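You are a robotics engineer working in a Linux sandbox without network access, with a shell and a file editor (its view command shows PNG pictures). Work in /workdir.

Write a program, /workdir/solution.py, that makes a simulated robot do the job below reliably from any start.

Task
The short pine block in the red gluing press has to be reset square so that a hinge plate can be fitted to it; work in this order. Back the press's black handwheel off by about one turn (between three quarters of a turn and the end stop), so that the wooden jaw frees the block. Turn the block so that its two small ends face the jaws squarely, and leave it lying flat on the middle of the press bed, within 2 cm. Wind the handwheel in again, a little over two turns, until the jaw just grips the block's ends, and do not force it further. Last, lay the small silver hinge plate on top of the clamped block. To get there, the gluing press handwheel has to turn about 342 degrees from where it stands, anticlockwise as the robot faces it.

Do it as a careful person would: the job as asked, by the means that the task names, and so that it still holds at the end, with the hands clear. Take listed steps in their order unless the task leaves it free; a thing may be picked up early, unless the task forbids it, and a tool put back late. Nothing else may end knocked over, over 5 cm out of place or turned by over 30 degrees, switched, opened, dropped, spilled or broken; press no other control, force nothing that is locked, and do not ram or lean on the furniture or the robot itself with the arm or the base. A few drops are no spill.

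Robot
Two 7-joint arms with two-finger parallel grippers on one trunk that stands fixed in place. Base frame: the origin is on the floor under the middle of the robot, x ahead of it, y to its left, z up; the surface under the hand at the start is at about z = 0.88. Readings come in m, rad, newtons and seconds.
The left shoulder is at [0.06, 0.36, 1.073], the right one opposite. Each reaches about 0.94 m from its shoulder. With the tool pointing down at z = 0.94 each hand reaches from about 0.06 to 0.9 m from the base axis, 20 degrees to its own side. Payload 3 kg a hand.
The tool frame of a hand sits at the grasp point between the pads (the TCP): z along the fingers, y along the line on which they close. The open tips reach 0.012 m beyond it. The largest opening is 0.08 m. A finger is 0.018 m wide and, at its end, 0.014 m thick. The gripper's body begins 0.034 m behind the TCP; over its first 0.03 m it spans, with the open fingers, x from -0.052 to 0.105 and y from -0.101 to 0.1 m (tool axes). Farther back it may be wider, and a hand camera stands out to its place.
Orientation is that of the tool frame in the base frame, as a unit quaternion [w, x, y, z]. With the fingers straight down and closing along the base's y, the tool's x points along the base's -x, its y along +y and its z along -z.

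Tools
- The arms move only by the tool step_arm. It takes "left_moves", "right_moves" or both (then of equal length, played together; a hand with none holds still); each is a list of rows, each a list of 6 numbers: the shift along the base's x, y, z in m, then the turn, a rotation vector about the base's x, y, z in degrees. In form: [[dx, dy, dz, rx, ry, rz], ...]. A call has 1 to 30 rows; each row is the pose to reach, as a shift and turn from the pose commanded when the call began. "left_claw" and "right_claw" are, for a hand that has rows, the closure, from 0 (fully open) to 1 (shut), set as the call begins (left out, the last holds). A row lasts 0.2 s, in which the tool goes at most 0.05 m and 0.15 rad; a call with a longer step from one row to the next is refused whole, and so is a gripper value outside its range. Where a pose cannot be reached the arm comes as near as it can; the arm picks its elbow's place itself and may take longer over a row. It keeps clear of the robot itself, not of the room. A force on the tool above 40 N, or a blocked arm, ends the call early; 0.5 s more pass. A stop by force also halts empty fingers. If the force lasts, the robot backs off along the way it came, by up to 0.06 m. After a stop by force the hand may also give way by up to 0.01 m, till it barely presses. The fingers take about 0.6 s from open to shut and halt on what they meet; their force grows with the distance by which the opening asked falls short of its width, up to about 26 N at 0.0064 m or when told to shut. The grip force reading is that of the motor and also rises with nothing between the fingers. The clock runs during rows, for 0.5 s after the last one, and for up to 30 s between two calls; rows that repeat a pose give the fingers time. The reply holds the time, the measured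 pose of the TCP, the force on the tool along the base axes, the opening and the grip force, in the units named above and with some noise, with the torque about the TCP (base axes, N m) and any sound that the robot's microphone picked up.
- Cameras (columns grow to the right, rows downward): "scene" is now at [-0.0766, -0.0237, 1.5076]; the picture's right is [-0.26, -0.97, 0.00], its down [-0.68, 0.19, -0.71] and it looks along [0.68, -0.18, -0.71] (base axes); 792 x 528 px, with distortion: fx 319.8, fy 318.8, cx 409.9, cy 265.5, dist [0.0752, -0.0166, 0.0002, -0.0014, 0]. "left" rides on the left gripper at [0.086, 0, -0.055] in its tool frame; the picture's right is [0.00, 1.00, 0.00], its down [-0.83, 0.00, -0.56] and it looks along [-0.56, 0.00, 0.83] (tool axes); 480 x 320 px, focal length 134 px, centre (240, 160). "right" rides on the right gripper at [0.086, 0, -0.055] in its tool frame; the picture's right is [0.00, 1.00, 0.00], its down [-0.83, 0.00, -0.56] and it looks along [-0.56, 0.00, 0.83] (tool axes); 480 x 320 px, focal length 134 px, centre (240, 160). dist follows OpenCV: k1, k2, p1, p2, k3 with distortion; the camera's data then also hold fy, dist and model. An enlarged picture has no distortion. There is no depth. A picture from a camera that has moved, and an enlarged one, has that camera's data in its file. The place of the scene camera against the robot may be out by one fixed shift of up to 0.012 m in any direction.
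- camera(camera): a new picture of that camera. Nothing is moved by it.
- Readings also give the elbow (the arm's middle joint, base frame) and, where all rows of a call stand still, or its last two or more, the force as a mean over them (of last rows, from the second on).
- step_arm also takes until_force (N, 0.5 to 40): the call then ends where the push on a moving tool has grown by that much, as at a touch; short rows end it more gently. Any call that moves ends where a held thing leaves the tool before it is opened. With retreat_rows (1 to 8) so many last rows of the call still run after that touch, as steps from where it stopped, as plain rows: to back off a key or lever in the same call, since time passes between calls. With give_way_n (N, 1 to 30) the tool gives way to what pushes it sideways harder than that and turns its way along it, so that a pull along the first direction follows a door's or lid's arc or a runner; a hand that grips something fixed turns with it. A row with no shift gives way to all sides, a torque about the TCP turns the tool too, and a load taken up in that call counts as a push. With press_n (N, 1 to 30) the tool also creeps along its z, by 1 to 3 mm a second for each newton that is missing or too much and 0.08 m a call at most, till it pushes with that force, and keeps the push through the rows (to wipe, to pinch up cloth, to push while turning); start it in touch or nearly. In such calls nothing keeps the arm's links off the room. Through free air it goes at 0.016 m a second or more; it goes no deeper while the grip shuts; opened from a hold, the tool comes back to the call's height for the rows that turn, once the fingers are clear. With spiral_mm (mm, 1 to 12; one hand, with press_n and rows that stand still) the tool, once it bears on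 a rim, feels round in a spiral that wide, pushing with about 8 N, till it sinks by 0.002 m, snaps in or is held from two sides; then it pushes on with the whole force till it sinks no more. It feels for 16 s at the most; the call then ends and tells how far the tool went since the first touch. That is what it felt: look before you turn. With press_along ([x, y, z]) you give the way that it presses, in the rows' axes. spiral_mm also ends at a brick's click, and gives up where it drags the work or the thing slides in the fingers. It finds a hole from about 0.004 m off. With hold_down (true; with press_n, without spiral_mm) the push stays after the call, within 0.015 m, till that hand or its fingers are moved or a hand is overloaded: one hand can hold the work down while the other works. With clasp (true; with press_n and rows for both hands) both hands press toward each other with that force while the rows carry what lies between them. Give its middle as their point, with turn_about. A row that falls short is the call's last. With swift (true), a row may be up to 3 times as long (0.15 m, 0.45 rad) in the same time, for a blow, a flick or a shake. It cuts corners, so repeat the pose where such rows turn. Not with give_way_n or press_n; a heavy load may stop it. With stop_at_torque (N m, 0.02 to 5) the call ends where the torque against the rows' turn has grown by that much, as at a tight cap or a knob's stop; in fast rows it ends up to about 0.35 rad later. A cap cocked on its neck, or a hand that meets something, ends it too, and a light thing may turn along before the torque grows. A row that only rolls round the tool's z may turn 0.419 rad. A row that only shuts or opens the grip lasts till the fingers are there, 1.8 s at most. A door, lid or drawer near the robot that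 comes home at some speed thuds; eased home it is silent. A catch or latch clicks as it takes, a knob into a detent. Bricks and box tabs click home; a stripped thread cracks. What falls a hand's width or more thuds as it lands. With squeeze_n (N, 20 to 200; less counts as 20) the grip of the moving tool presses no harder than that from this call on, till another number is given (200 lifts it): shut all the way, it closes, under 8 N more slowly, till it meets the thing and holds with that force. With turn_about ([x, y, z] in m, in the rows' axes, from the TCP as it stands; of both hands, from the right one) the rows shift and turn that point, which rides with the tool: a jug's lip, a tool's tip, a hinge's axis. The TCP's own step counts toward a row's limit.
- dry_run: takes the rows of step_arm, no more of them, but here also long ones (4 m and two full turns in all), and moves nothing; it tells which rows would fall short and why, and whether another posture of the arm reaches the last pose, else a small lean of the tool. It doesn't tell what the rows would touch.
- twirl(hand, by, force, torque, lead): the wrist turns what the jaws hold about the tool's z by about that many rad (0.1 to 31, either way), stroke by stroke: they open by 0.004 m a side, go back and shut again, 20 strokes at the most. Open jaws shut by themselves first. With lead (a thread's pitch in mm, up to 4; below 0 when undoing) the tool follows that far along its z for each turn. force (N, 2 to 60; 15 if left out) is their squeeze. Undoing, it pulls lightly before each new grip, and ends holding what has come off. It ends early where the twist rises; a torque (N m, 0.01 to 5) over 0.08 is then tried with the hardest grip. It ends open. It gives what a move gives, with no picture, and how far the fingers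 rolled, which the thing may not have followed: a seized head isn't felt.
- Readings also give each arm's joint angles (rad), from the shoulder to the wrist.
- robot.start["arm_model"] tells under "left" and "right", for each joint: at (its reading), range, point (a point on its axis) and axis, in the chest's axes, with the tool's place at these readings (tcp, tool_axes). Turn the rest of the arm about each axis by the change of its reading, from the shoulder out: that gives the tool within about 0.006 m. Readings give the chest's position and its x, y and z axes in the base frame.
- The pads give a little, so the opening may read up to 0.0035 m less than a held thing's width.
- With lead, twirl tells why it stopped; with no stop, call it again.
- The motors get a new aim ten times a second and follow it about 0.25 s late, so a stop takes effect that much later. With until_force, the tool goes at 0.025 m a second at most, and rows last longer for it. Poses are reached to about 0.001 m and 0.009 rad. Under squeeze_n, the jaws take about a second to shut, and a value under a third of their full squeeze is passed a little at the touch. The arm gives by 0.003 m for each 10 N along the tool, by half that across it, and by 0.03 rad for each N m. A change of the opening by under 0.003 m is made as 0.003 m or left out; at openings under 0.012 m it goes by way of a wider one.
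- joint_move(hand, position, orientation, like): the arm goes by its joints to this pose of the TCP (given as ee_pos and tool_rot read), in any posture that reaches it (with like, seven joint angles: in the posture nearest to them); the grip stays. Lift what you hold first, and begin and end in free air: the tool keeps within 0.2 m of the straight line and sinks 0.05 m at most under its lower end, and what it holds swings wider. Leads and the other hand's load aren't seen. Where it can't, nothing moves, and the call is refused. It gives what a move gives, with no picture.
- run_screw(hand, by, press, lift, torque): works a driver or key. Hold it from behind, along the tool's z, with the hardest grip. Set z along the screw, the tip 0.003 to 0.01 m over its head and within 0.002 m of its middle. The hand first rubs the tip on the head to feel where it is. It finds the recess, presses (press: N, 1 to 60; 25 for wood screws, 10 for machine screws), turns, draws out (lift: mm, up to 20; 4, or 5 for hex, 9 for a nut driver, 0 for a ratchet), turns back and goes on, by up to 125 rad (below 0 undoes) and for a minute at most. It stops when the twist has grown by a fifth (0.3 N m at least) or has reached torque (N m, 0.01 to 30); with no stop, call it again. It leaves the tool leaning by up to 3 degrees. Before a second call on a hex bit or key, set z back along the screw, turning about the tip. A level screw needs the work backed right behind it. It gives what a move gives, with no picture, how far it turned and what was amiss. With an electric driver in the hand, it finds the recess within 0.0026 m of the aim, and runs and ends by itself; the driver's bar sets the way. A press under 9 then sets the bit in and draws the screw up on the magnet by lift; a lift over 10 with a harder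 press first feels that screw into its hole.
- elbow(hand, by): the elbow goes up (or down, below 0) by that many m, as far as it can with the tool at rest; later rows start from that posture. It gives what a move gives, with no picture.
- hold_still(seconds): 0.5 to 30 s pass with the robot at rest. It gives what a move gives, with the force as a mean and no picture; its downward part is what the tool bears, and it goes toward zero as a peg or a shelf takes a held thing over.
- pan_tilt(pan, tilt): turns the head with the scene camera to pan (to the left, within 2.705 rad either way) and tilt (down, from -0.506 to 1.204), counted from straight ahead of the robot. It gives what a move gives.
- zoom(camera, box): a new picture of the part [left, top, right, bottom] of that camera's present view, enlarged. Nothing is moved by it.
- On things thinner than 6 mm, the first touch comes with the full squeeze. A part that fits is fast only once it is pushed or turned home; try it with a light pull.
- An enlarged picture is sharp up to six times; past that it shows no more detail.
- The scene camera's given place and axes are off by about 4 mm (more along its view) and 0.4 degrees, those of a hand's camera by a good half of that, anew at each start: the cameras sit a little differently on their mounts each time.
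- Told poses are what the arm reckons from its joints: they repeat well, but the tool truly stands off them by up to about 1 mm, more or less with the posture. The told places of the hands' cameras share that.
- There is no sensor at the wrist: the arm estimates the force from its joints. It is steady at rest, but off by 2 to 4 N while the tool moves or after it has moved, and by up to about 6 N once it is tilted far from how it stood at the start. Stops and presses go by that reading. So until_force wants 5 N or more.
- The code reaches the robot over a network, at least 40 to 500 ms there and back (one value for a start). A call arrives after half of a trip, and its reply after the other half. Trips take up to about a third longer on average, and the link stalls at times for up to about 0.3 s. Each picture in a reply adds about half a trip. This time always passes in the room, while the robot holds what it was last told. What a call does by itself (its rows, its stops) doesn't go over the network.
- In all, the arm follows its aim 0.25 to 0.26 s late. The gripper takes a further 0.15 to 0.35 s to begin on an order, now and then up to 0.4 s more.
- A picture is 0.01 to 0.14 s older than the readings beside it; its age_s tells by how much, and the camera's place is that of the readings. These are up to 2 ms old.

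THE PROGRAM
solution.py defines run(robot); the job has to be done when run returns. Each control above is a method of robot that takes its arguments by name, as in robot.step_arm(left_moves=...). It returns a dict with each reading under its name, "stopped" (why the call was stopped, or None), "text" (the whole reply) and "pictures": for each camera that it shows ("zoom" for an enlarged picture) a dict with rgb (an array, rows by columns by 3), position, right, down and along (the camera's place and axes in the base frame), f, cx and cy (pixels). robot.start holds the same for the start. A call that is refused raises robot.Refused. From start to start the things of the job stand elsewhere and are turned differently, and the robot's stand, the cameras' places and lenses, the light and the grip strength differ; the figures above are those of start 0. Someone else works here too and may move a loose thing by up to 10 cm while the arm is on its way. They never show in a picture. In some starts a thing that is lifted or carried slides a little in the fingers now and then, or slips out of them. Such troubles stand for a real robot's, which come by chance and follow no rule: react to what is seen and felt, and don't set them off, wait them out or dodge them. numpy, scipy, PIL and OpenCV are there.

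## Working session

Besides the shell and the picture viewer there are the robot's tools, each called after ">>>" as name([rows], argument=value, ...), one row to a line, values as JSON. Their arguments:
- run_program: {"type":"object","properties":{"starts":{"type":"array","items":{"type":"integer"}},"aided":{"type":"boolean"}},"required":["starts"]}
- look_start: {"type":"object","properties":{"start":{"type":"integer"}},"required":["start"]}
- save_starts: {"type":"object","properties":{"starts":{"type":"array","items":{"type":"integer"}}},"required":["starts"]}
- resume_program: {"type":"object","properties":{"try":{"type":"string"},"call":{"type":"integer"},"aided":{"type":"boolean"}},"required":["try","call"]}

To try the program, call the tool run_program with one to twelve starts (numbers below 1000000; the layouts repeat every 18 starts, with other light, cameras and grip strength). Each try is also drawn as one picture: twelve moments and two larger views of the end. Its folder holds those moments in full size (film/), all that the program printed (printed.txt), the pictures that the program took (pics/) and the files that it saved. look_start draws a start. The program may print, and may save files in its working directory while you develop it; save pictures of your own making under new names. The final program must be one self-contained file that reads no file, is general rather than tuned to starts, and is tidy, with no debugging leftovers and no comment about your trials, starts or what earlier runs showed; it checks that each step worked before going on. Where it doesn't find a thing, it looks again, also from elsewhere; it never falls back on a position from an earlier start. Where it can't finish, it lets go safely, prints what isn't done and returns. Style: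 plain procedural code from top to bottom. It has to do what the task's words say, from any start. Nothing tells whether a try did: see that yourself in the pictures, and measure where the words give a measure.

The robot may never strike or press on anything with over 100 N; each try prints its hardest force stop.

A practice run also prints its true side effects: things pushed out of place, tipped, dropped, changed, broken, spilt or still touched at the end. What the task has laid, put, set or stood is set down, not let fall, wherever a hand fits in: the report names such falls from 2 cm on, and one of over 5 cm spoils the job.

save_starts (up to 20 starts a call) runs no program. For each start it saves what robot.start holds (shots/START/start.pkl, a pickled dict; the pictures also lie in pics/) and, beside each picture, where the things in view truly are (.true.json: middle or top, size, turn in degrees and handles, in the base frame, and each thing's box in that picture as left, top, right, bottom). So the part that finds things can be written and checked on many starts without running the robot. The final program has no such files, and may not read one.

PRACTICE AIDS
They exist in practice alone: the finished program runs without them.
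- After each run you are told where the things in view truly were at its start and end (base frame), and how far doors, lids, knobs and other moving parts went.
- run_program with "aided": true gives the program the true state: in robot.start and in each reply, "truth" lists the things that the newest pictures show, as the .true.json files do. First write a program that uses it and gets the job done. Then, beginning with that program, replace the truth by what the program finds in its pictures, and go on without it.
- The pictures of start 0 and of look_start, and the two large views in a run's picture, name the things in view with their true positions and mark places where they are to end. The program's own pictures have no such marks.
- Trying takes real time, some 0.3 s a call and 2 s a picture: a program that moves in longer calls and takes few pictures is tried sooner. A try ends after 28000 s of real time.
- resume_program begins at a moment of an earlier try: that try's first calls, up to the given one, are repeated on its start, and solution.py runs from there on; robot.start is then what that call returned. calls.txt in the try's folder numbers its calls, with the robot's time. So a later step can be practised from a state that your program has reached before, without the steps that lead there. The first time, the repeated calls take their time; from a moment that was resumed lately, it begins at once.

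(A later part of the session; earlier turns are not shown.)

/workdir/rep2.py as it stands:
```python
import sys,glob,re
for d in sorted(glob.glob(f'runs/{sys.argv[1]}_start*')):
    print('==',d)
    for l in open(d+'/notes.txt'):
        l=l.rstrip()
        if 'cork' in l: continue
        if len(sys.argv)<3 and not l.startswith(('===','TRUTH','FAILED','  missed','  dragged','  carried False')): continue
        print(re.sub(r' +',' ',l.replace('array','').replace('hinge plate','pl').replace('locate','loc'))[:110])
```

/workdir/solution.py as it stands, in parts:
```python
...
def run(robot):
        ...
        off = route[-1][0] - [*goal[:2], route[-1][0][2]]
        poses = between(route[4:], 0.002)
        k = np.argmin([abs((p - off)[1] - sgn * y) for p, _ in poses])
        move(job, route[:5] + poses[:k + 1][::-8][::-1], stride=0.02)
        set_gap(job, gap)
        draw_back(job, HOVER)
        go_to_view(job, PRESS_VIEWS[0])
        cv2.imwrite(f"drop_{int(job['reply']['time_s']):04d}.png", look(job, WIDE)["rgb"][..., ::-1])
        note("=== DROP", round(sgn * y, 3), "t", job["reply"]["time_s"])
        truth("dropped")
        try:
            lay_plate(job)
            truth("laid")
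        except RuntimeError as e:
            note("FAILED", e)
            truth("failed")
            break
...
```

>>> run_program(starts=[1,2,4,5,9,12], aided=true)

```text
start 1: the program ran to its end; ended at 565 s after 274 calls; force stops 0; side effects: none; picture: runs/027_start1/film.png
truly, at the start (base frame, m): gluing press handwheel middle [0.328, -0.107, 0.952], turned to 432.0 degrees (shut 0.0, open 1080.0); pine offcut middle [0.618, -0.055, 0.916], turned 26.0 degrees; gluing press bed top [0.613, -0.1, 0.9], turned -90.0 degrees; hinge plate middle [0.659, 0.087, 0.885], turned -79.0 degrees; back right screw middle [0.64, 0.239, 0.967], turned to 1800.0 degrees (shut 0.0, open 1800.0); compressor switch middle [0.798, 0.05, 1.08], turned to -7.0 degrees (shut -7.0, open 7.0); front right screw middle [0.52, 0.239, 0.982], turned to 0.0 degrees (shut 0.0, open 1800.0); compressor drain valve middle [0.765, 0.153, 0.935], turned to -0.0 degrees (shut 0.0, open 90.0); compressor regulator middle [0.79, 0.005, 1.13], turned to -0.0 degrees (shut 0.0, open 180.0); drill driver direction switch middle [0.861, 0.427, 1.116], turned to 7.0 degrees (shut -7.0, open 7.0); drill driver middle [0.863, 0.415, 1.022], turned 100.0 degrees; drill driver trigger middle [0.858, 0.442, 1.039], slid to -0.0 (shut 0.0, open 0.004); compressor relief pull middle [0.762, -0.07, 1.01], slid to -0.0 (shut 0.0, open 0.008); back left screw middle [0.64, 0.501, 0.982], turned to 0.0 degrees (shut 0.0, open 1800.0); gluing press jaw middle [0.553, -0.1, 0.922], slid to 0.012 (shut 0.0, open 0.03); back left screw thread middle [0.64, 0.501, 0.962], slid to 0.0 (shut 0.0, open 0.015)
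truly, at the end (base frame, m): gluing press handwheel middle [0.328, -0.098, 0.943], turned to 913.5 degrees (shut 0.0, open 1080.0); pine offcut middle [0.625, -0.1, 0.916], turned 0.0 degrees; gluing press bed top [0.613, -0.1, 0.9], turned -90.0 degrees; hinge plate middle [0.628, -0.208, 0.894], turned -83.0 degrees; gluing press jaw middle [0.566, -0.1, 0.922], slid to 0.0254 (shut 0.0, open 0.03); compressor relief pull middle [0.762, -0.07, 1.01], slid to -0.0 (shut 0.0, open 0.008); glue brush middle [0.458, -0.562, 0.887], turned 80.0 degrees; glue pot switch middle [0.646, -0.518, 0.906], turned to -7.0 degrees (shut -7.0, open 7.0); cork sanding block middle [0.44, 0.092, 0.896], turned 8.0 degrees; compressor regulator middle [0.79, 0.005, 1.13], turned to -0.0 degrees (shut 0.0, open 180.0); compressor switch middle [0.798, 0.05, 1.08], turned to -7.0 degrees (shut -7.0, open 7.0)
truly, parts that move: gluing press handwheel turns from 0 (shut) to 1080 (open) degrees: 432 at the start, 87.7 to 913.5 on the way, 913.5 at the end; back right screw turns from 0 (shut) to 1800 (open) degrees: 1800 at the start, 1800 to 1800 on the way, 1800 at the end; compressor switch turns from -7 (shut) to 7 (open) degrees: -7 at the start, -7 to -7 on the way, -7 at the end; front right screw turns from 0 (shut) to 1800 (open) degrees: 0 at the start, 0 to 0 on the way, 0 at the end; compressor drain valve turns from 0 (shut) to 90 (open) degrees: -0 at the start, -0 to -0 on the way, -0 at the end; compressor regulator turns from 0 (shut) to 180 (open) degrees: -0 at the start, -0 to -0 on the way, -0 at the end; drill driver direction switch turns from -7 (shut) to 7 (open) degrees: 7 at the start, 7 to 7 on the way, 7 at the end; drill driver trigger slides from 0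 (shut) to 4 (open) mm: -0 at the start, -0 to -0 on the way, -0 at the end

start 2: the program ran to its end; ended at 1351 s after 511 calls; force stops 0; side effects: none; picture: runs/027_start2/film.png
truly, at the start (base frame, m): gluing press handwheel middle [0.328, -0.107, 0.952], turned to 432.0 degrees (shut 0.0, open 1080.0); pine offcut middle [0.618, -0.055, 0.916], turned 26.0 degrees; gluing press bed top [0.613, -0.1, 0.9], turned -90.0 degrees; hinge plate middle [0.601, 0.128, 0.885], turned 16.0 degrees; cork sanding block middle [0.44, 0.1, 0.896], turned 8.0 degrees; compressor switch middle [0.798, 0.05, 1.08], turned to -7.0 degrees (shut -7.0, open 7.0); gluing press jaw middle [0.553, -0.1, 0.922], slid to 0.012 (shut 0.0, open 0.03); compressor regulator middle [0.79, 0.005, 1.13], turned to -0.0 degrees (shut 0.0, open 180.0); glue pot switch middle [0.646, -0.518, 0.906], turned to -7.0 degrees (shut -7.0, open 7.0); compressor drain valve middle [0.765, 0.153, 0.935], turned to -0.0 degrees (shut 0.0, open 90.0); compressor relief pull middle [0.762, -0.07, 1.01], slid to -0.0 (shut 0.0, open 0.008); glue brush middle [0.458, -0.562, 0.887], turned 80.0 degrees; front left screw middle [0.52, 0.501, 0.982], turned to 0.0 degrees (shut 0.0, open 1800.0); front left screw thread middle [0.52, 0.501, 0.962], slid to 0.0 (shut 0.0, open 0.015); glue pot plug middle [0.963, -0.27, 1.059], turned -90.0 degrees; glue pot cord middle [0.905, -0.331, 0.916]
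truly, at the end (base frame, m): gluing press handwheel middle [0.328, -0.098, 0.943], turned to 913.0 degrees (shut 0.0, open 1080.0); pine offcut middle [0.625, -0.1, 0.916], turned 0.0 degrees; gluing press bed top [0.613, -0.1, 0.9], turned -90.0 degrees; hinge plate middle [0.624, -0.064, 0.92], turned 85.0 degrees; cork sanding block middle [0.44, 0.1, 0.896], turned 8.0 degrees; front right screw middle [0.52, 0.239, 0.982], turned to 0.0 degrees (shut 0.0, open 1800.0); gluing press jaw middle [0.566, -0.1, 0.922], slid to 0.0254 (shut 0.0, open 0.03); front right screw thread middle [0.52, 0.239, 0.962], slid to 0.0 (shut 0.0, open 0.015); compressor regulator middle [0.79, 0.005, 1.13], turned to -0.0 degrees (shut 0.0, open 180.0); compressor relief pull middle [0.762, -0.07, 1.01], slid to -0.0 (shut 0.0, open 0.008); compressor switch middle [0.798, 0.05, 1.08], turned to -7.0 degrees (shut -7.0, open 7.0); air clamp ram middle [0.5, -0.79, 0.968], slid to -0.0 (shut 0.0, open 0.045); compressor drain valve middle [0.765, 0.153, 0.935], turned to -0.0 degrees (shut 0.0, open 90.0); glue brush middle [0.458, -0.562, 0.887], turned 80.0 degrees; glue pot switch middle [0.646, -0.518, 0.906], turned to -7.0 degrees (shut -7.0, open 7.0); air clamp valve middle [0.497, -0.885, 0.943], turned to 0.0 degrees (shut 0.0, open 90.0)
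truly, parts that move: gluing press handwheel turns from 0 (shut) to 1080 (open) degrees: 432 at the start, 86 to 913 on the way, 913 at the end; compressor switch turns from -7 (shut) to 7 (open) degrees: -7 at the start, -7 to -7 on the way, -7 at the end; gluing press jaw slides from 0 (shut) to 30 (open) mm: 12 at the start, 2.4 to 25.4 on the way, 25.4 at the end; compressor regulator turns from 0 (shut) to 180 (open) degrees: -0 at the start, -0 to -0 on the way, -0 at the end; glue pot switch turns from -7 (shut) to 7 (open) degrees: -7 at the start, -7 to -7 on the way, -7 at the end; compressor drain valve turns from 0 (shut) to 90 (open) degrees: -0 at the start, -0 to -0 on the way, -0 at the end; compressor relief pull slides from 0 (shut) to 8 (open) mm: -0 at the start, -0 to -0 on the way, -0 at the end; front left screw turns from 0 (shut) to 1800 (open) degrees: 0 at the start, 0 to 0 on the way, 0 at the end

start 4: the program ran to its end; ended at 1022 s after 511 calls; force stops 0; side effects: none; picture: runs/027_start4/film.png
truly, at the start (base frame, m): gluing press handwheel middle [0.228, -0.057, 0.952], turned to 432.0 degrees (shut 0.0, open 1080.0); pine offcut middle [0.518, -0.005, 0.916], turned 26.0 degrees; gluing press bed top [0.513, -0.05, 0.9], turned -90.0 degrees; hinge plate middle [0.424, 0.081, 0.885], turned -118.0 degrees; compressor switch middle [0.698, 0.1, 1.08], turned to -7.0 degrees (shut -7.0, open 7.0); front right screw middle [0.42, 0.289, 0.982], turned to 0.0 degrees (shut 0.0, open 1800.0); compressor regulator middle [0.69, 0.055, 1.13], turned to -0.0 degrees (shut 0.0, open 180.0); compressor drain valve middle [0.665, 0.203, 0.935], turned to -0.0 degrees (shut 0.0, open 90.0); cork sanding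 block middle [0.405, 0.2, 0.896], turned 8.0 degrees; thin packers drawer middle [0.795, 0.219, 1.226], slid to 0.0 (shut 0.0, open 0.13); compressor relief pull middle [0.662, -0.02, 1.01], slid to -0.0 (shut 0.0, open 0.008); thick packers drawer middle [0.795, 0.083, 1.226], slid to -0.0 (shut 0.0, open 0.13); brown plugs drawer middle [0.795, 0.219, 1.307], slid to 0.0 (shut 0.0, open 0.13); coach screws drawer middle [0.795, 0.083, 1.307], slid to 0.0 (shut 0.0, open 0.13); odd fixings drawer middle [0.795, -0.053, 1.226], slid to 0.0 (shut 0.0, open 0.13); gluing press jaw middle [0.453, -0.05, 0.922], slid to 0.012 (shut 0.0, open 0.03)
truly, at the end (base frame, m): gluing press handwheel middle [0.228, -0.048, 0.943], turned to 913.4 degrees (shut 0.0, open 1080.0); pine offcut middle [0.525, -0.051, 0.916], turned 0.0 degrees; gluing press bed top [0.513, -0.05, 0.9], turned -90.0 degrees; hinge plate middle [0.518, 0.019, 0.905], turned -173.0 degrees; gluing press jaw middle [0.466, -0.05, 0.922], slid to 0.0254 (shut 0.0, open 0.03); compressor relief pull middle [0.662, -0.02, 1.01], slid to -0.0 (shut 0.0, open 0.008); cork sanding block middle [0.405, 0.2, 0.896], turned 8.0 degrees; compressor drain valve middle [0.665, 0.203, 0.935], turned to -0.0 degrees (shut 0.0, open 90.0); compressor fan middle [0.775, -0.046, 1.12], turned to 0.0 degrees (shut 0.0, open 360.0); carpenter pencil middle [0.78, 0.149, 0.884], turned 70.0 degrees; air clamp ram middle [0.4, -0.74, 0.968], slid to -0.0 (shut 0.0, open 0.045); thick packers drawer middle [0.795, 0.083, 1.226], slid to -0.0 (shut 0.0, open 0.13); odd fixings drawer middle [0.795, -0.053, 1.226], slid to 0.0 (shut 0.0, open 0.13); glue brush middle [0.358, -0.512, 0.887], turned 80.0 degrees; air clamp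 valve middle [0.397, -0.835, 0.943], turned to 0.0 degrees (shut 0.0, open 90.0); glue pot switch middle [0.546, -0.468, 0.906], turned to -7.0 degrees (shut -7.0, open 7.0)
truly, parts that move: gluing press handwheel turns from 0 (shut) to 1080 (open) degrees: 432 at the start, 88 to 913.4 on the way, 913.4 at the end; compressor switch turns from -7 (shut) to 7 (open) degrees: -7 at the start, -7 to -7 on the way, -7 at the end; front right screw turns from 0 (shut) to 1800 (open) degrees: 0 at the start, 0 to 0 on the way, 0 at the end; compressor regulator turns from 0 (shut) to 180 (open) degrees: -0 at the start, -0 to -0 on the way, -0 at the end; compressor drain valve turns from 0 (shut) to 90 (open) degrees: -0 at the start, -0 to -0 on the way, -0 at the end; thin packers drawer slides from 0 (shut) to 130 (open) mm: 0 at the start, 0 to 0 on the way, 0 at the end; compressor relief pull slides from 0 (shut) to 8 (open) mm: -0 at the start, -0 to -0 on the way, -0 at the end; thick packers drawer slides from 0 (shut) to 130 (open) mm: -0 at the start, -0 to -0 on the way, -0 at the end

start 5: the program ran to its end; ended at 520 s after 234 calls; force stops 0; side effects: none; picture: runs/027_start5/film.png
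truly, at the start (base frame, m): gluing press handwheel middle [0.278, -0.107, 0.952], turned to 432.0 degrees (shut 0.0, open 1080.0); pine offcut middle [0.568, -0.055, 0.916], turned 26.0 degrees; gluing press bed top [0.563, -0.1, 0.9], turned -90.0 degrees; hinge plate middle [0.605, 0.078, 0.885], turned -121.0 degrees; front right screw middle [0.47, 0.239, 0.982], turned to 0.0 degrees (shut 0.0, open 1800.0); front right screw thread middle [0.47, 0.239, 0.962], slid to 0.0 (shut 0.0, open 0.015); cork sanding block middle [0.468, 0.15, 0.896], turned 8.0 degrees; gluing press jaw middle [0.503, -0.1, 0.922], slid to 0.012 (shut 0.0, open 0.03); glue pot switch middle [0.596, -0.518, 0.906], turned to -7.0 degrees (shut -7.0, open 7.0); compressor relief pull middle [0.712, -0.07, 1.01], slid to -0.0 (shut 0.0, open 0.008); compressor fan middle [0.825, -0.096, 1.12], turned to 0.0 degrees (shut 0.0, open 360.0); odd fixings drawer middle [0.845, -0.103, 1.226], slid to 0.0 (shut 0.0, open 0.13); glue brush middle [0.408, -0.562, 0.887], turned 80.0 degrees; compressor regulator middle [0.74, 0.005, 1.13], turned to -0.0 degrees (shut 0.0, open 180.0); glue pot plug middle [0.913, -0.27, 1.059], turned -90.0 degrees; drill bits drawer middle [0.845, -0.103, 1.307], slid to -0.0 (shut 0.0, open 0.13)
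truly, at the end (base frame, m): gluing press handwheel middle [0.278, -0.098, 0.943], turned to 913.4 degrees (shut 0.0, open 1080.0); pine offcut middle [0.575, -0.099, 0.916], turned 0.0 degrees; gluing press bed top [0.563, -0.1, 0.9], turned -90.0 degrees; hinge plate middle [0.566, -0.062, 0.92], turned -108.0 degrees; gluing press jaw middle [0.516, -0.1, 0.922], slid to 0.0254 (shut 0.0, open 0.03); front right screw middle [0.47, 0.239, 0.982], turned to 0.0 degrees (shut 0.0, open 1800.0); front left screw middle [0.47, 0.501, 0.982], turned to 0.0 degrees (shut 0.0, open 1800.0); front left screw thread middle [0.47, 0.501, 0.962], slid to 0.0 (shut 0.0, open 0.015); compressor relief pull middle [0.712, -0.07, 1.01], slid to -0.0 (shut 0.0, open 0.008); cork sanding block middle [0.468, 0.15, 0.896], turned 8.0 degrees; glue brush middle [0.408, -0.562, 0.887], turned 80.0 degrees; glue pot switch middle [0.596, -0.518, 0.906], turned to -7.0 degrees (shut -7.0, open 7.0); drill driver direction switch middle [0.811, 0.427, 1.116], turned to 7.0 degrees (shut -7.0, open 7.0); compressor regulator middle [0.74, 0.005, 1.13], turned to -0.0 degrees (shut 0.0, open 180.0); steel knobs drawer middle [0.845, 0.305, 1.226], slid to 0.0 (shut 0.0, open 0.13); drill driver middle [0.813, 0.415, 1.022], turned 100.0 degrees
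truly, parts that move: gluing press handwheel turns from 0 (shut) to 1080 (open) degrees: 432 at the start, 86.3 to 913.4 on the way, 913.4 at the end; front right screw turns from 0 (shut) to 1800 (open) degrees: 0 at the start, 0 to 0 on the way, 0 at the end; front right screw thread slides from 0 (shut) to 15 (open) mm: 0 at the start, 0 to 0 on the way, 0 at the end; gluing press jaw slides from 0 (shut) to 30 (open) mm: 12 at the start, 2.4 to 25.4 on the way, 25.4 at the end; glue pot switch turns from -7 (shut) to 7 (open) degrees: -7 at the start, -7 to -7 on the way, -7 at the end; compressor relief pull slides from 0 (shut) to 8 (open) mm: -0 at the start, -0 to -0 on the way, -0 at the end; compressor fan turns from 0 (shut) to 360 (open) degrees: 0 at the start, 0 to 0 on the way, 0 at the end; odd fixings drawer slides from 0 (shut) to 130 (open) mm: 0 at the start, 0 to 0 on the way, 0 at the end

start 9: the program ran to its end; ended at 1246 s after 499 calls; force stops 0; side effects: none; picture: runs/027_start9/film.png
truly, at the start (base frame, m): gluing press handwheel middle [0.278, -0.107, 0.952], turned to 432.0 degrees (shut 0.0, open 1080.0); pine offcut middle [0.568, -0.055, 0.916], turned 26.0 degrees; gluing press bed top [0.563, -0.1, 0.9], turned -90.0 degrees; hinge plate middle [0.377, 0.065, 0.885], turned -91.0 degrees; compressor switch middle [0.748, 0.05, 1.08], turned to -7.0 degrees (shut -7.0, open 7.0); compressor regulator middle [0.74, 0.005, 1.13], turned to -0.0 degrees (shut 0.0, open 180.0); thick packers drawer middle [0.845, 0.033, 1.226], slid to -0.0 (shut 0.0, open 0.13); back right screw middle [0.59, 0.239, 0.967], turned to 1800.0 degrees (shut 0.0, open 1800.0); compressor drain valve middle [0.715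, 0.153, 0.935], turned to -0.0 degrees (shut 0.0, open 90.0); glue pot switch middle [0.596, -0.518, 0.906], turned to -7.0 degrees (shut -7.0, open 7.0); coach screws drawer middle [0.845, 0.033, 1.307], slid to 0.0 (shut 0.0, open 0.13); steel knobs drawer middle [0.845, 0.305, 1.226], slid to 0.0 (shut 0.0, open 0.13); compressor relief pull middle [0.712, -0.07, 1.01], slid to -0.0 (shut 0.0, open 0.008); compressor fan middle [0.825, -0.096, 1.12], turned to 0.0 degrees (shut 0.0, open 360.0); brackets drawer middle [0.845, 0.033, 1.388], slid to 0.0 (shut 0.0, open 0.13); odd fixings drawer middle [0.845, -0.103, 1.226], slid to 0.0 (shut 0.0, open 0.13)
truly, at the end (base frame, m): gluing press handwheel middle [0.278, -0.098, 0.943], turned to 912.7 degrees (shut 0.0, open 1080.0); pine offcut middle [0.575, -0.102, 0.916], turned 0.0 degrees; gluing press bed top [0.563, -0.1, 0.9], turned -90.0 degrees; hinge plate middle [0.572, -0.203, 0.896], turned -178.0 degrees; front right screw middle [0.47, 0.239, 0.982], turned to 0.0 degrees (shut 0.0, open 1800.0); cork sanding block middle [0.465, 0.15, 0.896], turned 8.0 degrees; gluing press jaw middle [0.516, -0.1, 0.922], slid to 0.0254 (shut 0.0, open 0.03); front right screw thread middle [0.47, 0.239, 0.962], slid to 0.0 (shut 0.0, open 0.015); compressor regulator middle [0.74, 0.005, 1.13], turned to -0.0 degrees (shut 0.0, open 180.0); compressor relief pull middle [0.712, -0.07, 1.01], slid to -0.0 (shut 0.0, open 0.008); compressor switch middle [0.748, 0.05, 1.08], turned to -7.0 degrees (shut -7.0, open 7.0); air clamp ram middle [0.45, -0.79, 0.968], slid to -0.0 (shut 0.0, open 0.045); compressor drain valve middle [0.715, 0.153, 0.935], turned to -0.0 degrees (shut 0.0, open 90.0); glue brush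 middle [0.408, -0.562, 0.887], turned 80.0 degrees; glue pot switch middle [0.596, -0.518, 0.906], turned to -7.0 degrees (shut -7.0, open 7.0); air clamp valve middle [0.447, -0.885, 0.943], turned to 0.0 degrees (shut 0.0, open 90.0)
truly, parts that move: gluing press handwheel turns from 0 (shut) to 1080 (open) degrees: 432 at the start, 85.4 to 912.8 on the way, 912.7 at the end; compressor switch turns from -7 (shut) to 7 (open) degrees: -7 at the start, -7 to -7 on the way, -7 at the end; compressor regulator turns from 0 (shut) to 180 (open) degrees: -0 at the start, -0 to -0 on the way, -0 at the end; thick packers drawer slides from 0 (shut) to 130 (open) mm: -0 at the start, -0 to -0 on the way, -0 at the end; back right screw turns from 0 (shut) to 1800 (open) degrees: 1800 at the start, 1800 to 1800 on the way, 1800 at the end; compressor drain valve turns from 0 (shut) to 90 (open) degrees: -0 at the start, -0 to -0 on the way, -0 at the end; glue pot switch turns from -7 (shut) to 7 (open) degrees: -7 at the start, -7 to -7 on the way, -7 at the end; coach screws drawer slides from 0 (shut) to 130 (open) mm: 0 at the start, 0 to 0 on the way, 0 at the end

start 12: the program ran to its end; ended at 1022 s after 479 calls; force stops 0; side effects: none; picture: runs/027_start12/film.png
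truly, at the start (base frame, m): gluing press handwheel middle [0.278, -0.057, 0.952], turned to 432.0 degrees (shut 0.0, open 1080.0); pine offcut middle [0.568, -0.005, 0.916], turned 26.0 degrees; gluing press bed top [0.563, -0.05, 0.9], turned -90.0 degrees; hinge plate middle [0.605, 0.128, 0.885], turned 11.0 degrees; compressor relief pull middle [0.712, -0.02, 1.01], slid to -0.0 (shut 0.0, open 0.008); compressor switch middle [0.748, 0.1, 1.08], turned to -7.0 degrees (shut -7.0, open 7.0); compressor regulator middle [0.74, 0.055, 1.13], turned to -0.0 degrees (shut 0.0, open 180.0); gluing press jaw middle [0.503, -0.05, 0.922], slid to 0.012 (shut 0.0, open 0.03); compressor fan middle [0.825, -0.046, 1.12], turned to 0.0 degrees (shut 0.0, open 360.0); odd fixings drawer middle [0.845, -0.053, 1.226], slid to 0.0 (shut 0.0, open 0.13); compressor drain valve middle [0.715, 0.203, 0.935], turned to -0.0 degrees (shut 0.0, open 90.0); cork sanding block middle [0.39, 0.086, 0.896], turned 8.0 degrees; glue pot plug middle [0.913, -0.22, 1.059], turned -90.0 degrees; glue pot switch middle [0.596, -0.468, 0.906], turned to -7.0 degrees (shut -7.0, open 7.0); thin packers drawer middle [0.845, 0.219, 1.226], slid to 0.0 (shut 0.0, open 0.13); glue pot cord middle [0.855, -0.281, 0.916]
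truly, at the end (base frame, m): gluing press handwheel middle [0.278, -0.048, 0.943], turned to 913.0 degrees (shut 0.0, open 1080.0); pine offcut middle [0.575, -0.05, 0.916], turned 0.0 degrees; gluing press bed top [0.563, -0.05, 0.9], turned -90.0 degrees; hinge plate middle [0.575, 0.021, 0.905], turned 2.0 degrees; gluing press jaw middle [0.516, -0.05, 0.922], slid to 0.0254 (shut 0.0, open 0.03); compressor relief pull middle [0.712, -0.02, 1.01], slid to -0.0 (shut 0.0, open 0.008); compressor switch middle [0.748, 0.1, 1.08], turned to -7.0 degrees (shut -7.0, open 7.0); compressor regulator middle [0.74, 0.055, 1.13], turned to -0.0 degrees (shut 0.0, open 180.0); cork sanding block middle [0.39, 0.086, 0.896], turned 8.0 degrees; compressor drain valve middle [0.715, 0.203, 0.935], turned to -0.0 degrees (shut 0.0, open 90.0); compressor fan middle [0.825, -0.046, 1.12], turned to 0.0 degrees (shut 0.0, open 360.0); carpenter pencil middle [0.83, 0.149, 0.884], turned 70.0 degrees; air clamp ram middle [0.45, -0.74, 0.968], slid to -0.0 (shut 0.0, open 0.045); thick packers drawer middle [0.845, 0.083, 1.226], slid to -0.0 (shut 0.0, open 0.13); odd fixings drawer middle [0.845, -0.053, 1.226], slid to 0.0 (shut 0.0, open 0.13); glue brush middle [0.408, -0.512, 0.887], turned 80.0 degrees
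truly, parts that move: gluing press handwheel turns from 0 (shut) to 1080 (open) degrees: 432 at the start, 87.8 to 913 on the way, 913 at the end; compressor relief pull slides from 0 (shut) to 8 (open) mm: -0 at the start, -0 to -0 on the way, -0 at the end; compressor switch turns from -7 (shut) to 7 (open) degrees: -7 at the start, -7 to -7 on the way, -7 at the end; compressor regulator turns from 0 (shut) to 180 (open) degrees: -0 at the start, -0 to -0 on the way, -0 at the end; gluing press jaw slides from 0 (shut) to 30 (open) mm: 12 at the start, 2.4 to 25.4 on the way, 25.4 at the end; compressor fan turns from 0 (shut) to 360 (open) degrees: 0 at the start, 0 to 0 on the way, 0 at the end; odd fixings drawer slides from 0 (shut) to 130 (open) mm: 0 at the start, 0 to 0 on the way, 0 at the end; compressor drain valve turns from 0 (shut) to 90 (open) degrees: -0 at the start, -0 to -0 on the way, -0 at the end
```

```bash
cd /workdir; python rep2.py 027 | awk '/^  ?missed/{m++; next} /dragged/{d++; next} {if(m||d){printf " [missed %d dragged %d]",m,d; m=0; d=0}; if($0~/^==/) printf "\n"; printf " %s",$0}' | sed 's/TRUTH //g; s/=== DROP//' | cut -c1-230; python - <<'E'
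from PIL import Image
import glob
fs=[]
for s in (1,2,4,5,9,12):
    fs.append(sorted(glob.glob(f'runs/027_start{s}/drop_*.png'))[-1])
W=Image.new('RGB',(1260,560))
for i,f in enumerate(fs):
    im=Image.open(f).convert('RGB').crop((120,70,420,270)); W.paste(im.resize((420,280)),((i%3)*420,(i//3)*280))
W.save('v/m.png')
E
```

```text
 == runs/027_start1
  0.075 t 398.9 dropped [0.009 0.075 0.025] -91.0 0 laid [ 0.01 -0.001 0.057] -91.0 0
  -0.103 t 466.1 dropped [ 0.014 -0.107 0.014] -83.0 25 FAILED the pl is nowhere to be seen failed [ 0.015 -0.106 0.014] -83.0 25
 == runs/027_start12
  0.091 t 405.2 dropped [0.011 0.124 0.005] -90.0 180 laid [0.01 0.001 0.057] 0.0 180
  0.056 t 482.1 dropped [0.008 0.056 0.025] 3.0 180 [missed 12 dragged 5] FAILED the pl doesn't lie on the block failed [0.01 0.07 0.025] 2.0 180
 == runs/027_start2
  0.038 t 486.2 dropped [0.01 0.035 0.04 ] 85.0 58 [missed 1 dragged 0] FAILED the pl is nowhere to be seen failed [0.01 0.035 0.04 ] 85.0 58
 == runs/027_start4
  0.033 t 416.9 dropped [0.018 0.044 0.04 ] -180.0 41 [missed 0 dragged 1] laid [ 0.015 -0. 0.057] -180.0 0
  0.028 t 532.9 dropped [0.01 0.062 0.025] -173.0 180 [missed 10 dragged 6] FAILED the pl doesn't lie on the block failed [0.006 0.07 0.025] -173.0 180
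 == runs/027_start5
  0.02 t 390.0 dropped [0.003 0.036 0.04 ] -108.0 57 FAILED the pl is nowhere to be seen failed [0.002 0.037 0.04 ] -108.0 57
 == runs/027_start9
  0.05 t 439.3 dropped [0.008 0.051 0.025] -89.0 0 [missed 0 dragged 1] laid [ 0.01 -0.002 0.057] -89.0 0
  0.109 t 565.5 dropped [0.009 0.11 0.005] -91.0 0 laid [ 0.009 -0.002 0.057] -1.0 0
  0.082 t 646.1 dropped [0.013 0.082 0.025] -90.0 0 laid [ 0.013 -0.001 0.057] -90.0 0
  -0.069 t 725.4 dropped [ 0.009 -0.067 0.025] -90.0 0  carried False None 0.0148 [ 0.009 -0.121 0.083] laid [ 0.013 -0.002 0.057] -180.0 0
  0.067 t 866.5 dropped [0.009 0.066 0.025] 180.0 0 laid [0.012 0.003 0.057] 180.0 0
  -0.092 t 961.1 dropped [ 0.008 -0.101 0.016] -178.0 29 FAILED the pl is nowhere to be seen failed [ 0.008 -0.101 0.016] -178.0 29
```

View /workdir/v/m.png

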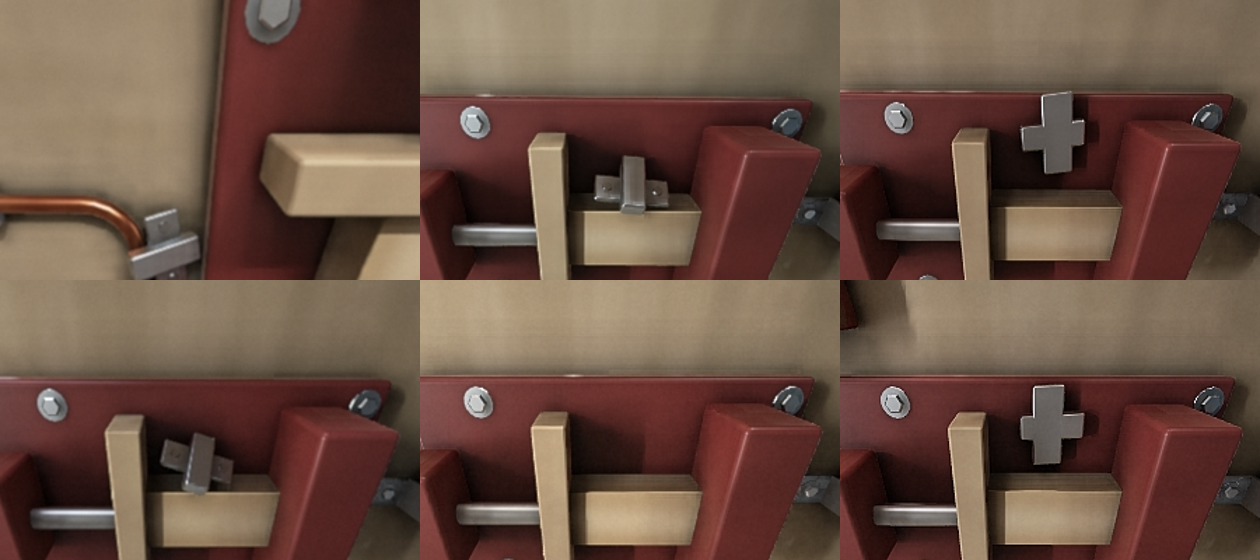

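```bash
cd /workdir && for f in $(grep -l "left the tool" runs/*/log.txt); do echo "== $f"; grep -B2 "left the tool" $f | sed -E 's/ F \[.*gap/ gap/; s/ q \[[^]]*\]//' | cut -c1-190; done 2>/dev/null | head -70
```

```text
== runs/014_start13/log.txt
157 step_arm move<feel_to<pick_up<lay_plate [0.0061, 0.0003, -0.034, -0.4107, -0.0227, 0.0267] | [0.63, 0.0996, 0.8951] gap 0.0628 0.2  []
158 step_arm set_gap<pick_up<lay_plate<run [0.0, 0.0, 0.0, 0.0, 0.0, 0.0] | [0.6299, 0.0996, 0.8949] gap 0.0421 38.8  []
159 step_arm move<carry<lay_plate<run [-0.1068, -0.1986, 0.0575, 0.0456, -0.0159, -1.8814] | [0.5314, 0.0991, 0.9392] gap 0.0 27.4 STOP ['stopped in row 9 (left hand): the held thing left th
== runs/018_start16/log.txt
180 step_arm move<feel_to<pick_up<lay_plate [-0.0013, -0.0073, -0.0392, -0.0553, 0.45, 0.2661] | l [0.5668, 0.0053, 0.8947] gap 0.0628 0.1  []
181 step_arm set_gap<pick_up<lay_plate<run [0.0, 0.0, 0.0, 0.0, 0.0, 0.0] | l [0.5675, 0.0051, 0.8981] gap 0.015 20.2  []
182 step_arm move<carry<lay_plate<run [0.0009, 0.0079, 0.045, -0.0738, 0.2538, -0.1275] | l [0.567, 0.0131, 0.9395] gap 0.0 14.8 STOP ['stopped in row 5 (left hand): the held thing left the 
== runs/018_start4/log.txt
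173 step_arm set_gap<pick_up<lay_plate<run [0.0, 0.0, 0.0, 0.0, 0.0, 0.0] | l [0.4231, 0.0823, 0.8924] gap 0.0488 39.0  []
174 step_arm move<carry<lay_plate<run [0.0, 0.0, 0.045, -0.098, -0.0594, -0.1074] | l [0.423, 0.0822, 0.9381] gap 0.0488 38.8  []
175 step_arm move<carry<lay_plate<run [0.1033, -0.134, 0.0183, -0.1205, 0.1203, -62.4243] | l [0.526, 0.0797, 0.9367] gap 0.0331 0.0 STOP ['stopped in row 13 (left hand): the held thing left
--
187 step_arm set_gap<pick_up<lay_plate<run [0.0, 0.0, 0.0, 0.0, 0.0, 0.0] | l [0.5249, 0.0799, 0.8931] gap 0.0428 38.8  []
188 step_arm move<carry<lay_plate<run [-0.0, -0.0, 0.045, 0.061, 0.097, -0.0995] | l [0.5251, 0.0801, 0.9381] gap 0.0428 38.8  []
189 step_arm move<carry<lay_plate<run [-0.0025, -0.1321, 0.019, -0.0001, 0.1208, 64.3584] | l [0.523, 0.079, 0.9378] gap 0.0184 0.1 STOP ['stopped in row 5 (left hand): the held thing left t
== runs/020_start35/log.txt
178 step_arm set_gap<pick_up<lay_plate<run [0.0, 0.0, 0.0, 0.0, 0.0, 0.0] | l [0.6776, 0.1292, 0.8988] gap 0.0148 39.4  []
179 step_arm move<carry<lay_plate<run [-0.0079, 0.0007, 0.045, 0.0169, -0.0066, 0.0943] | l [0.6695, 0.1299, 0.9435] gap 0.0148 39.4  []
180 step_arm move<carry<lay_plate<run [-0.0939, -0.2295, 0.0193, 0.0172, -0.0058, 5.1761] | l [0.5746, 0.1007, 0.9435] gap 0.0 30.4 STOP ['stopped in row 7 (left hand): the held thing left t
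== runs/025_start36/log.txt
195 step_arm set_gap<pick_up<lay_plate<run [0.0, 0.0, 0.0, 0.0, 0.0, 0.0] | l [0.5748, -0.0215, 0.9152] gap 0.0332 41.2  []
196 step_arm move<carry<lay_plate<run [-0.016, -0.0, 0.044, -0.0199, 0.0359, 0.2054] | l [0.5592, -0.022, 0.9597] gap 0.0332 41.3  []
197 step_arm move<carry<lay_plate<run [0.0119, -0.0793, -0.0005, -0.0198, 0.0359, -0.0532] | l [0.572, -0.0412, 0.9592] gap 0.0 32.0 STOP ['stopped in row 10 (left hand): the held thing left
== runs/026_start36/log.txt
62 step_arm move<feel_to<pick_up<run [0.0006, -0.0011, -0.0397, 0.2292, 0.0002, 0.0758] | l [0.5798, -0.1042, 0.9451] gap 0.0608 0.0  []
63 step_arm set_gap<pick_up<run<<module> [0.0, 0.0, 0.0, 0.0, 0.0, 0.0] | l [0.5807, -0.1044, 0.9455] gap 0.0487 41.5  []
64 step_arm move<run<<module><_run_code [-0.0059, -0.0733, 0.012, -0.1152, -0.4582, -0.2768] | l [0.5738, -0.178, 0.9569] gap 0.035 0.0 STOP ['stopped in row 17 (left hand): the held thing l
--
156 step_arm move<feel_to<pick_up<run [0.001, 0.0002, -0.0403, 0.3438, -0.1146, 0.0086] | l [0.5777, -0.1026, 0.9452] gap 0.0608 0.1  []
157 step_arm set_gap<pick_up<run<<module> [0.0, 0.0, 0.0, 0.0, 0.0, 0.0] | l [0.5777, -0.1026, 0.9451] gap 0.0487 40.7  []
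158 step_arm move<run<<module><_run_code [-0.0023, -0.0329, 0.012, -0.2292, 0.0003, -0.1622] | l [0.5769, -0.2091, 0.9572] gap 0.0 12.1 STOP ['stopped in row 8 (left hand): the held thing le
== runs/027_start5/log.txt
185 step_arm move<feel_to<pick_up<run [0.0014, -0.0006, -0.0401, 0.0307, 0.1104, 0.3722] | l [0.6071, 0.0793, 0.8927] gap 0.0532 0.2  []
186 step_arm set_gap<pick_up<run<<module> [0.0, 0.0, 0.0, 0.0, 0.0, 0.0] | l [0.6071, 0.0793, 0.8928] gap 0.0411 27.9  []
187 step_arm move<run<<module><_run_code [-0.0335, -0.1568, 0.064, -0.0002, 0.116, 31.0602] | l [0.573, -0.078, 0.9569] gap 0.0 20.2 STOP ['stopped in row 25 (left hand): the held thing left
```

```bash
cd /workdir && for s in 2 5 9 1 4; do echo "== $s"; awk '/=== DROP/{buf=""} {buf=buf"\n"$0} END{print buf}' runs/027_start$s/notes.txt | grep -v -E "cork|^site|TRUTH|^$" | sed -E 's/locate hinge plate/L/; s/array//g; s/ +/ /g' | head -$([ $s = 4 ] && echo 32 || echo 14) | cut -c1-90; done
```

```text
== 2
=== DROP 0.038 t 486.2
 L [0.4, 0.05, 0.35] None
 L [0.16, 0.06] None
 L [0.03, 0.13, 0.11] None
 L [0.02, 0.15, 0.07] None
 L [0.03, 0.17, 0.11] None
 L [0.15, 0.05, 0.03, 0.05] None
 L [0.04, 0.15, 0.09] None
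 L [0.02, 0.12, 0.06] None
 L [0.03, 0.17, 0.1] None
 L [0.4, 0.05] [-0.2625 -0.1615 0. -0.6283]
 grip (1, ([-0.2618, -0.1616, 0.013 ]), ([64., 0.]), 0.053)
 L [0.03] None
 hidden look 1.0 0.01
== 5
=== DROP 0.02 t 390.0
 L [0.16, 0.05, 0.06] None
 L [0.18, 0.06, 0.02] None
 L [0.03, 0.17, 0.1] None
 L [0.02, 0.17, 0.07] None
 L [0.02, 0.18, 0.11] None
 L [0.28, 0.04, 0.04, 0.04] None
 L [0.03, 0.14, 0.09] None
 L [0.01, 0.19, 0.08] None
 L [0.02, 0.17, 0.11] None
 L [0.22, 0.04] None
 L [0.16, 0.06] None
 L [0.33, 0.05, 0.08] None
FAILED the hinge plate is nowhere to be seen
== 9
=== DROP -0.092 t 961.1
 L [0.18, 0.05, 0.08] None
 L [0.18, 0.07, 0.03] None
 L [0.11, 0.24, 0.01] None
 L [0.11, 0.11, 0.01] None
 L [0.35, 0.25, 0.02] None
 L [0.22, 0.04, 0.01, 0.04] None
 L [0.34, 0.21, 0.02] None
 L [0.15, 0.16, 0.02] None
 L [0.35, 0.29, 0.03] None
 L [0.42, 0.2] [ 0.0105 -0.091 0. 1.6057]
 grip None
 grip None
 grip (40, ([-0.0371, -0.1019, 0.0234]), ([90., 10.]), 0.08)
== 1
=== DROP -0.103 t 466.1
 L [0.01, 0.01, 0.0] None
 L [0.01, 0.01, 0.0] None
 L [0.31, 0.07, 0.02] None
 L [0.37, 0.08, 0.01] None
 L [0.37, 0.08, 0.02] None
 L [0.0, 0.02, 0.01, 0.0] None
 L [0.4, 0.09, 0.02] None
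 L [0.38, 0.2, 0.02] None
 L [0.36, 0.21, 0.03] None
 L [0.4, 0.05] None
 L [0.23, 0.06] None
 L [0.15, 0.05, 0.01] None
FAILED the hinge plate is nowhere to be seen
== 4
=== DROP 0.028 t 532.9
 L [0.34, 0.27, 0.06] None
 L [0.16, 0.35, 0.02] None
 L [0.04, 0.76, 0.01] [ 0.009 0.062 0.02 -3.002]
 grip (45, ([0.0099, 0.0608, 0.0365]), ([-173., 0.]), 0.026)
 L [0.0, 0.71] [0.0109 0.0618 0.02 0.0698]
 hidden look 0.74 0.54
 missed 0.0258 [-0.0004 -0.0005 0.0054]
 grip (55, ([-0.004 , 0.0592, 0.0365]), ([7., 0.]), 0.026)
 L [0.03, 0.76, 0.01] [ 0.009 0.062 0.02 -3.002]
 grip (55, ([-0.0039, 0.0589, 0.0365]), ([7., 0.]), 0.026)
 L [0.0, 0.55] [ 0.0125 0.0631 0.02 -3.002 ]
 L [0.0, 0.34] None
 hidden look 1.0 0.35
 missed 0.0258 [ 0.0001 -0.0002 0.0054]
 grip (3, ([0.01 , 0.0606, 0.042 ]), ([-200., 0.]), 0)
 L [0.0, 0.71] [0.011 0.0616 0.02 0.0698]
 hidden look 0.83 0.59
 drag [-0.01732051 0.01 0. ]
 dragged [-0.0173 0.0087 -0.0001] [0.7, 0.1, 6.5] None
 L [0.1, 0.75, 0.01] [-0.0075 0.071 0.02 -3.002 ]
 grip (12, ([-0.0068, 0.071 , 0.0365]), ([7., 0.]), 0.026)
 hidden look 0.91 0.57
 hidden look 0.79 0.27
 missed 0.026 [ 0.0011 -0.0005 0.0056]
 grip (21, ([-0.0068, 0.071 , 0.0365]), ([-173., 0.]), 0.026)
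 L [0.1, 0.75, 0.01] [-0.0075 0.071 0.02 -3.002 ]
 grip (21, ([-0.0069, 0.0709, 0.0365]), ([-173., 0.]), 0.026)
 L [0.15, 0.71] [-0.0059 0.0719 0.02 0.0698]
 L [0.16, 0.72] [-0.0047 0.0709 0.02 0.0698]
 missed 0.026 [ 0.0012 -0.0003 0.0055]
 grip (0, ([-0.0069, 0.0709, 0.042 ]), ([-20., 0.]), 0)
```

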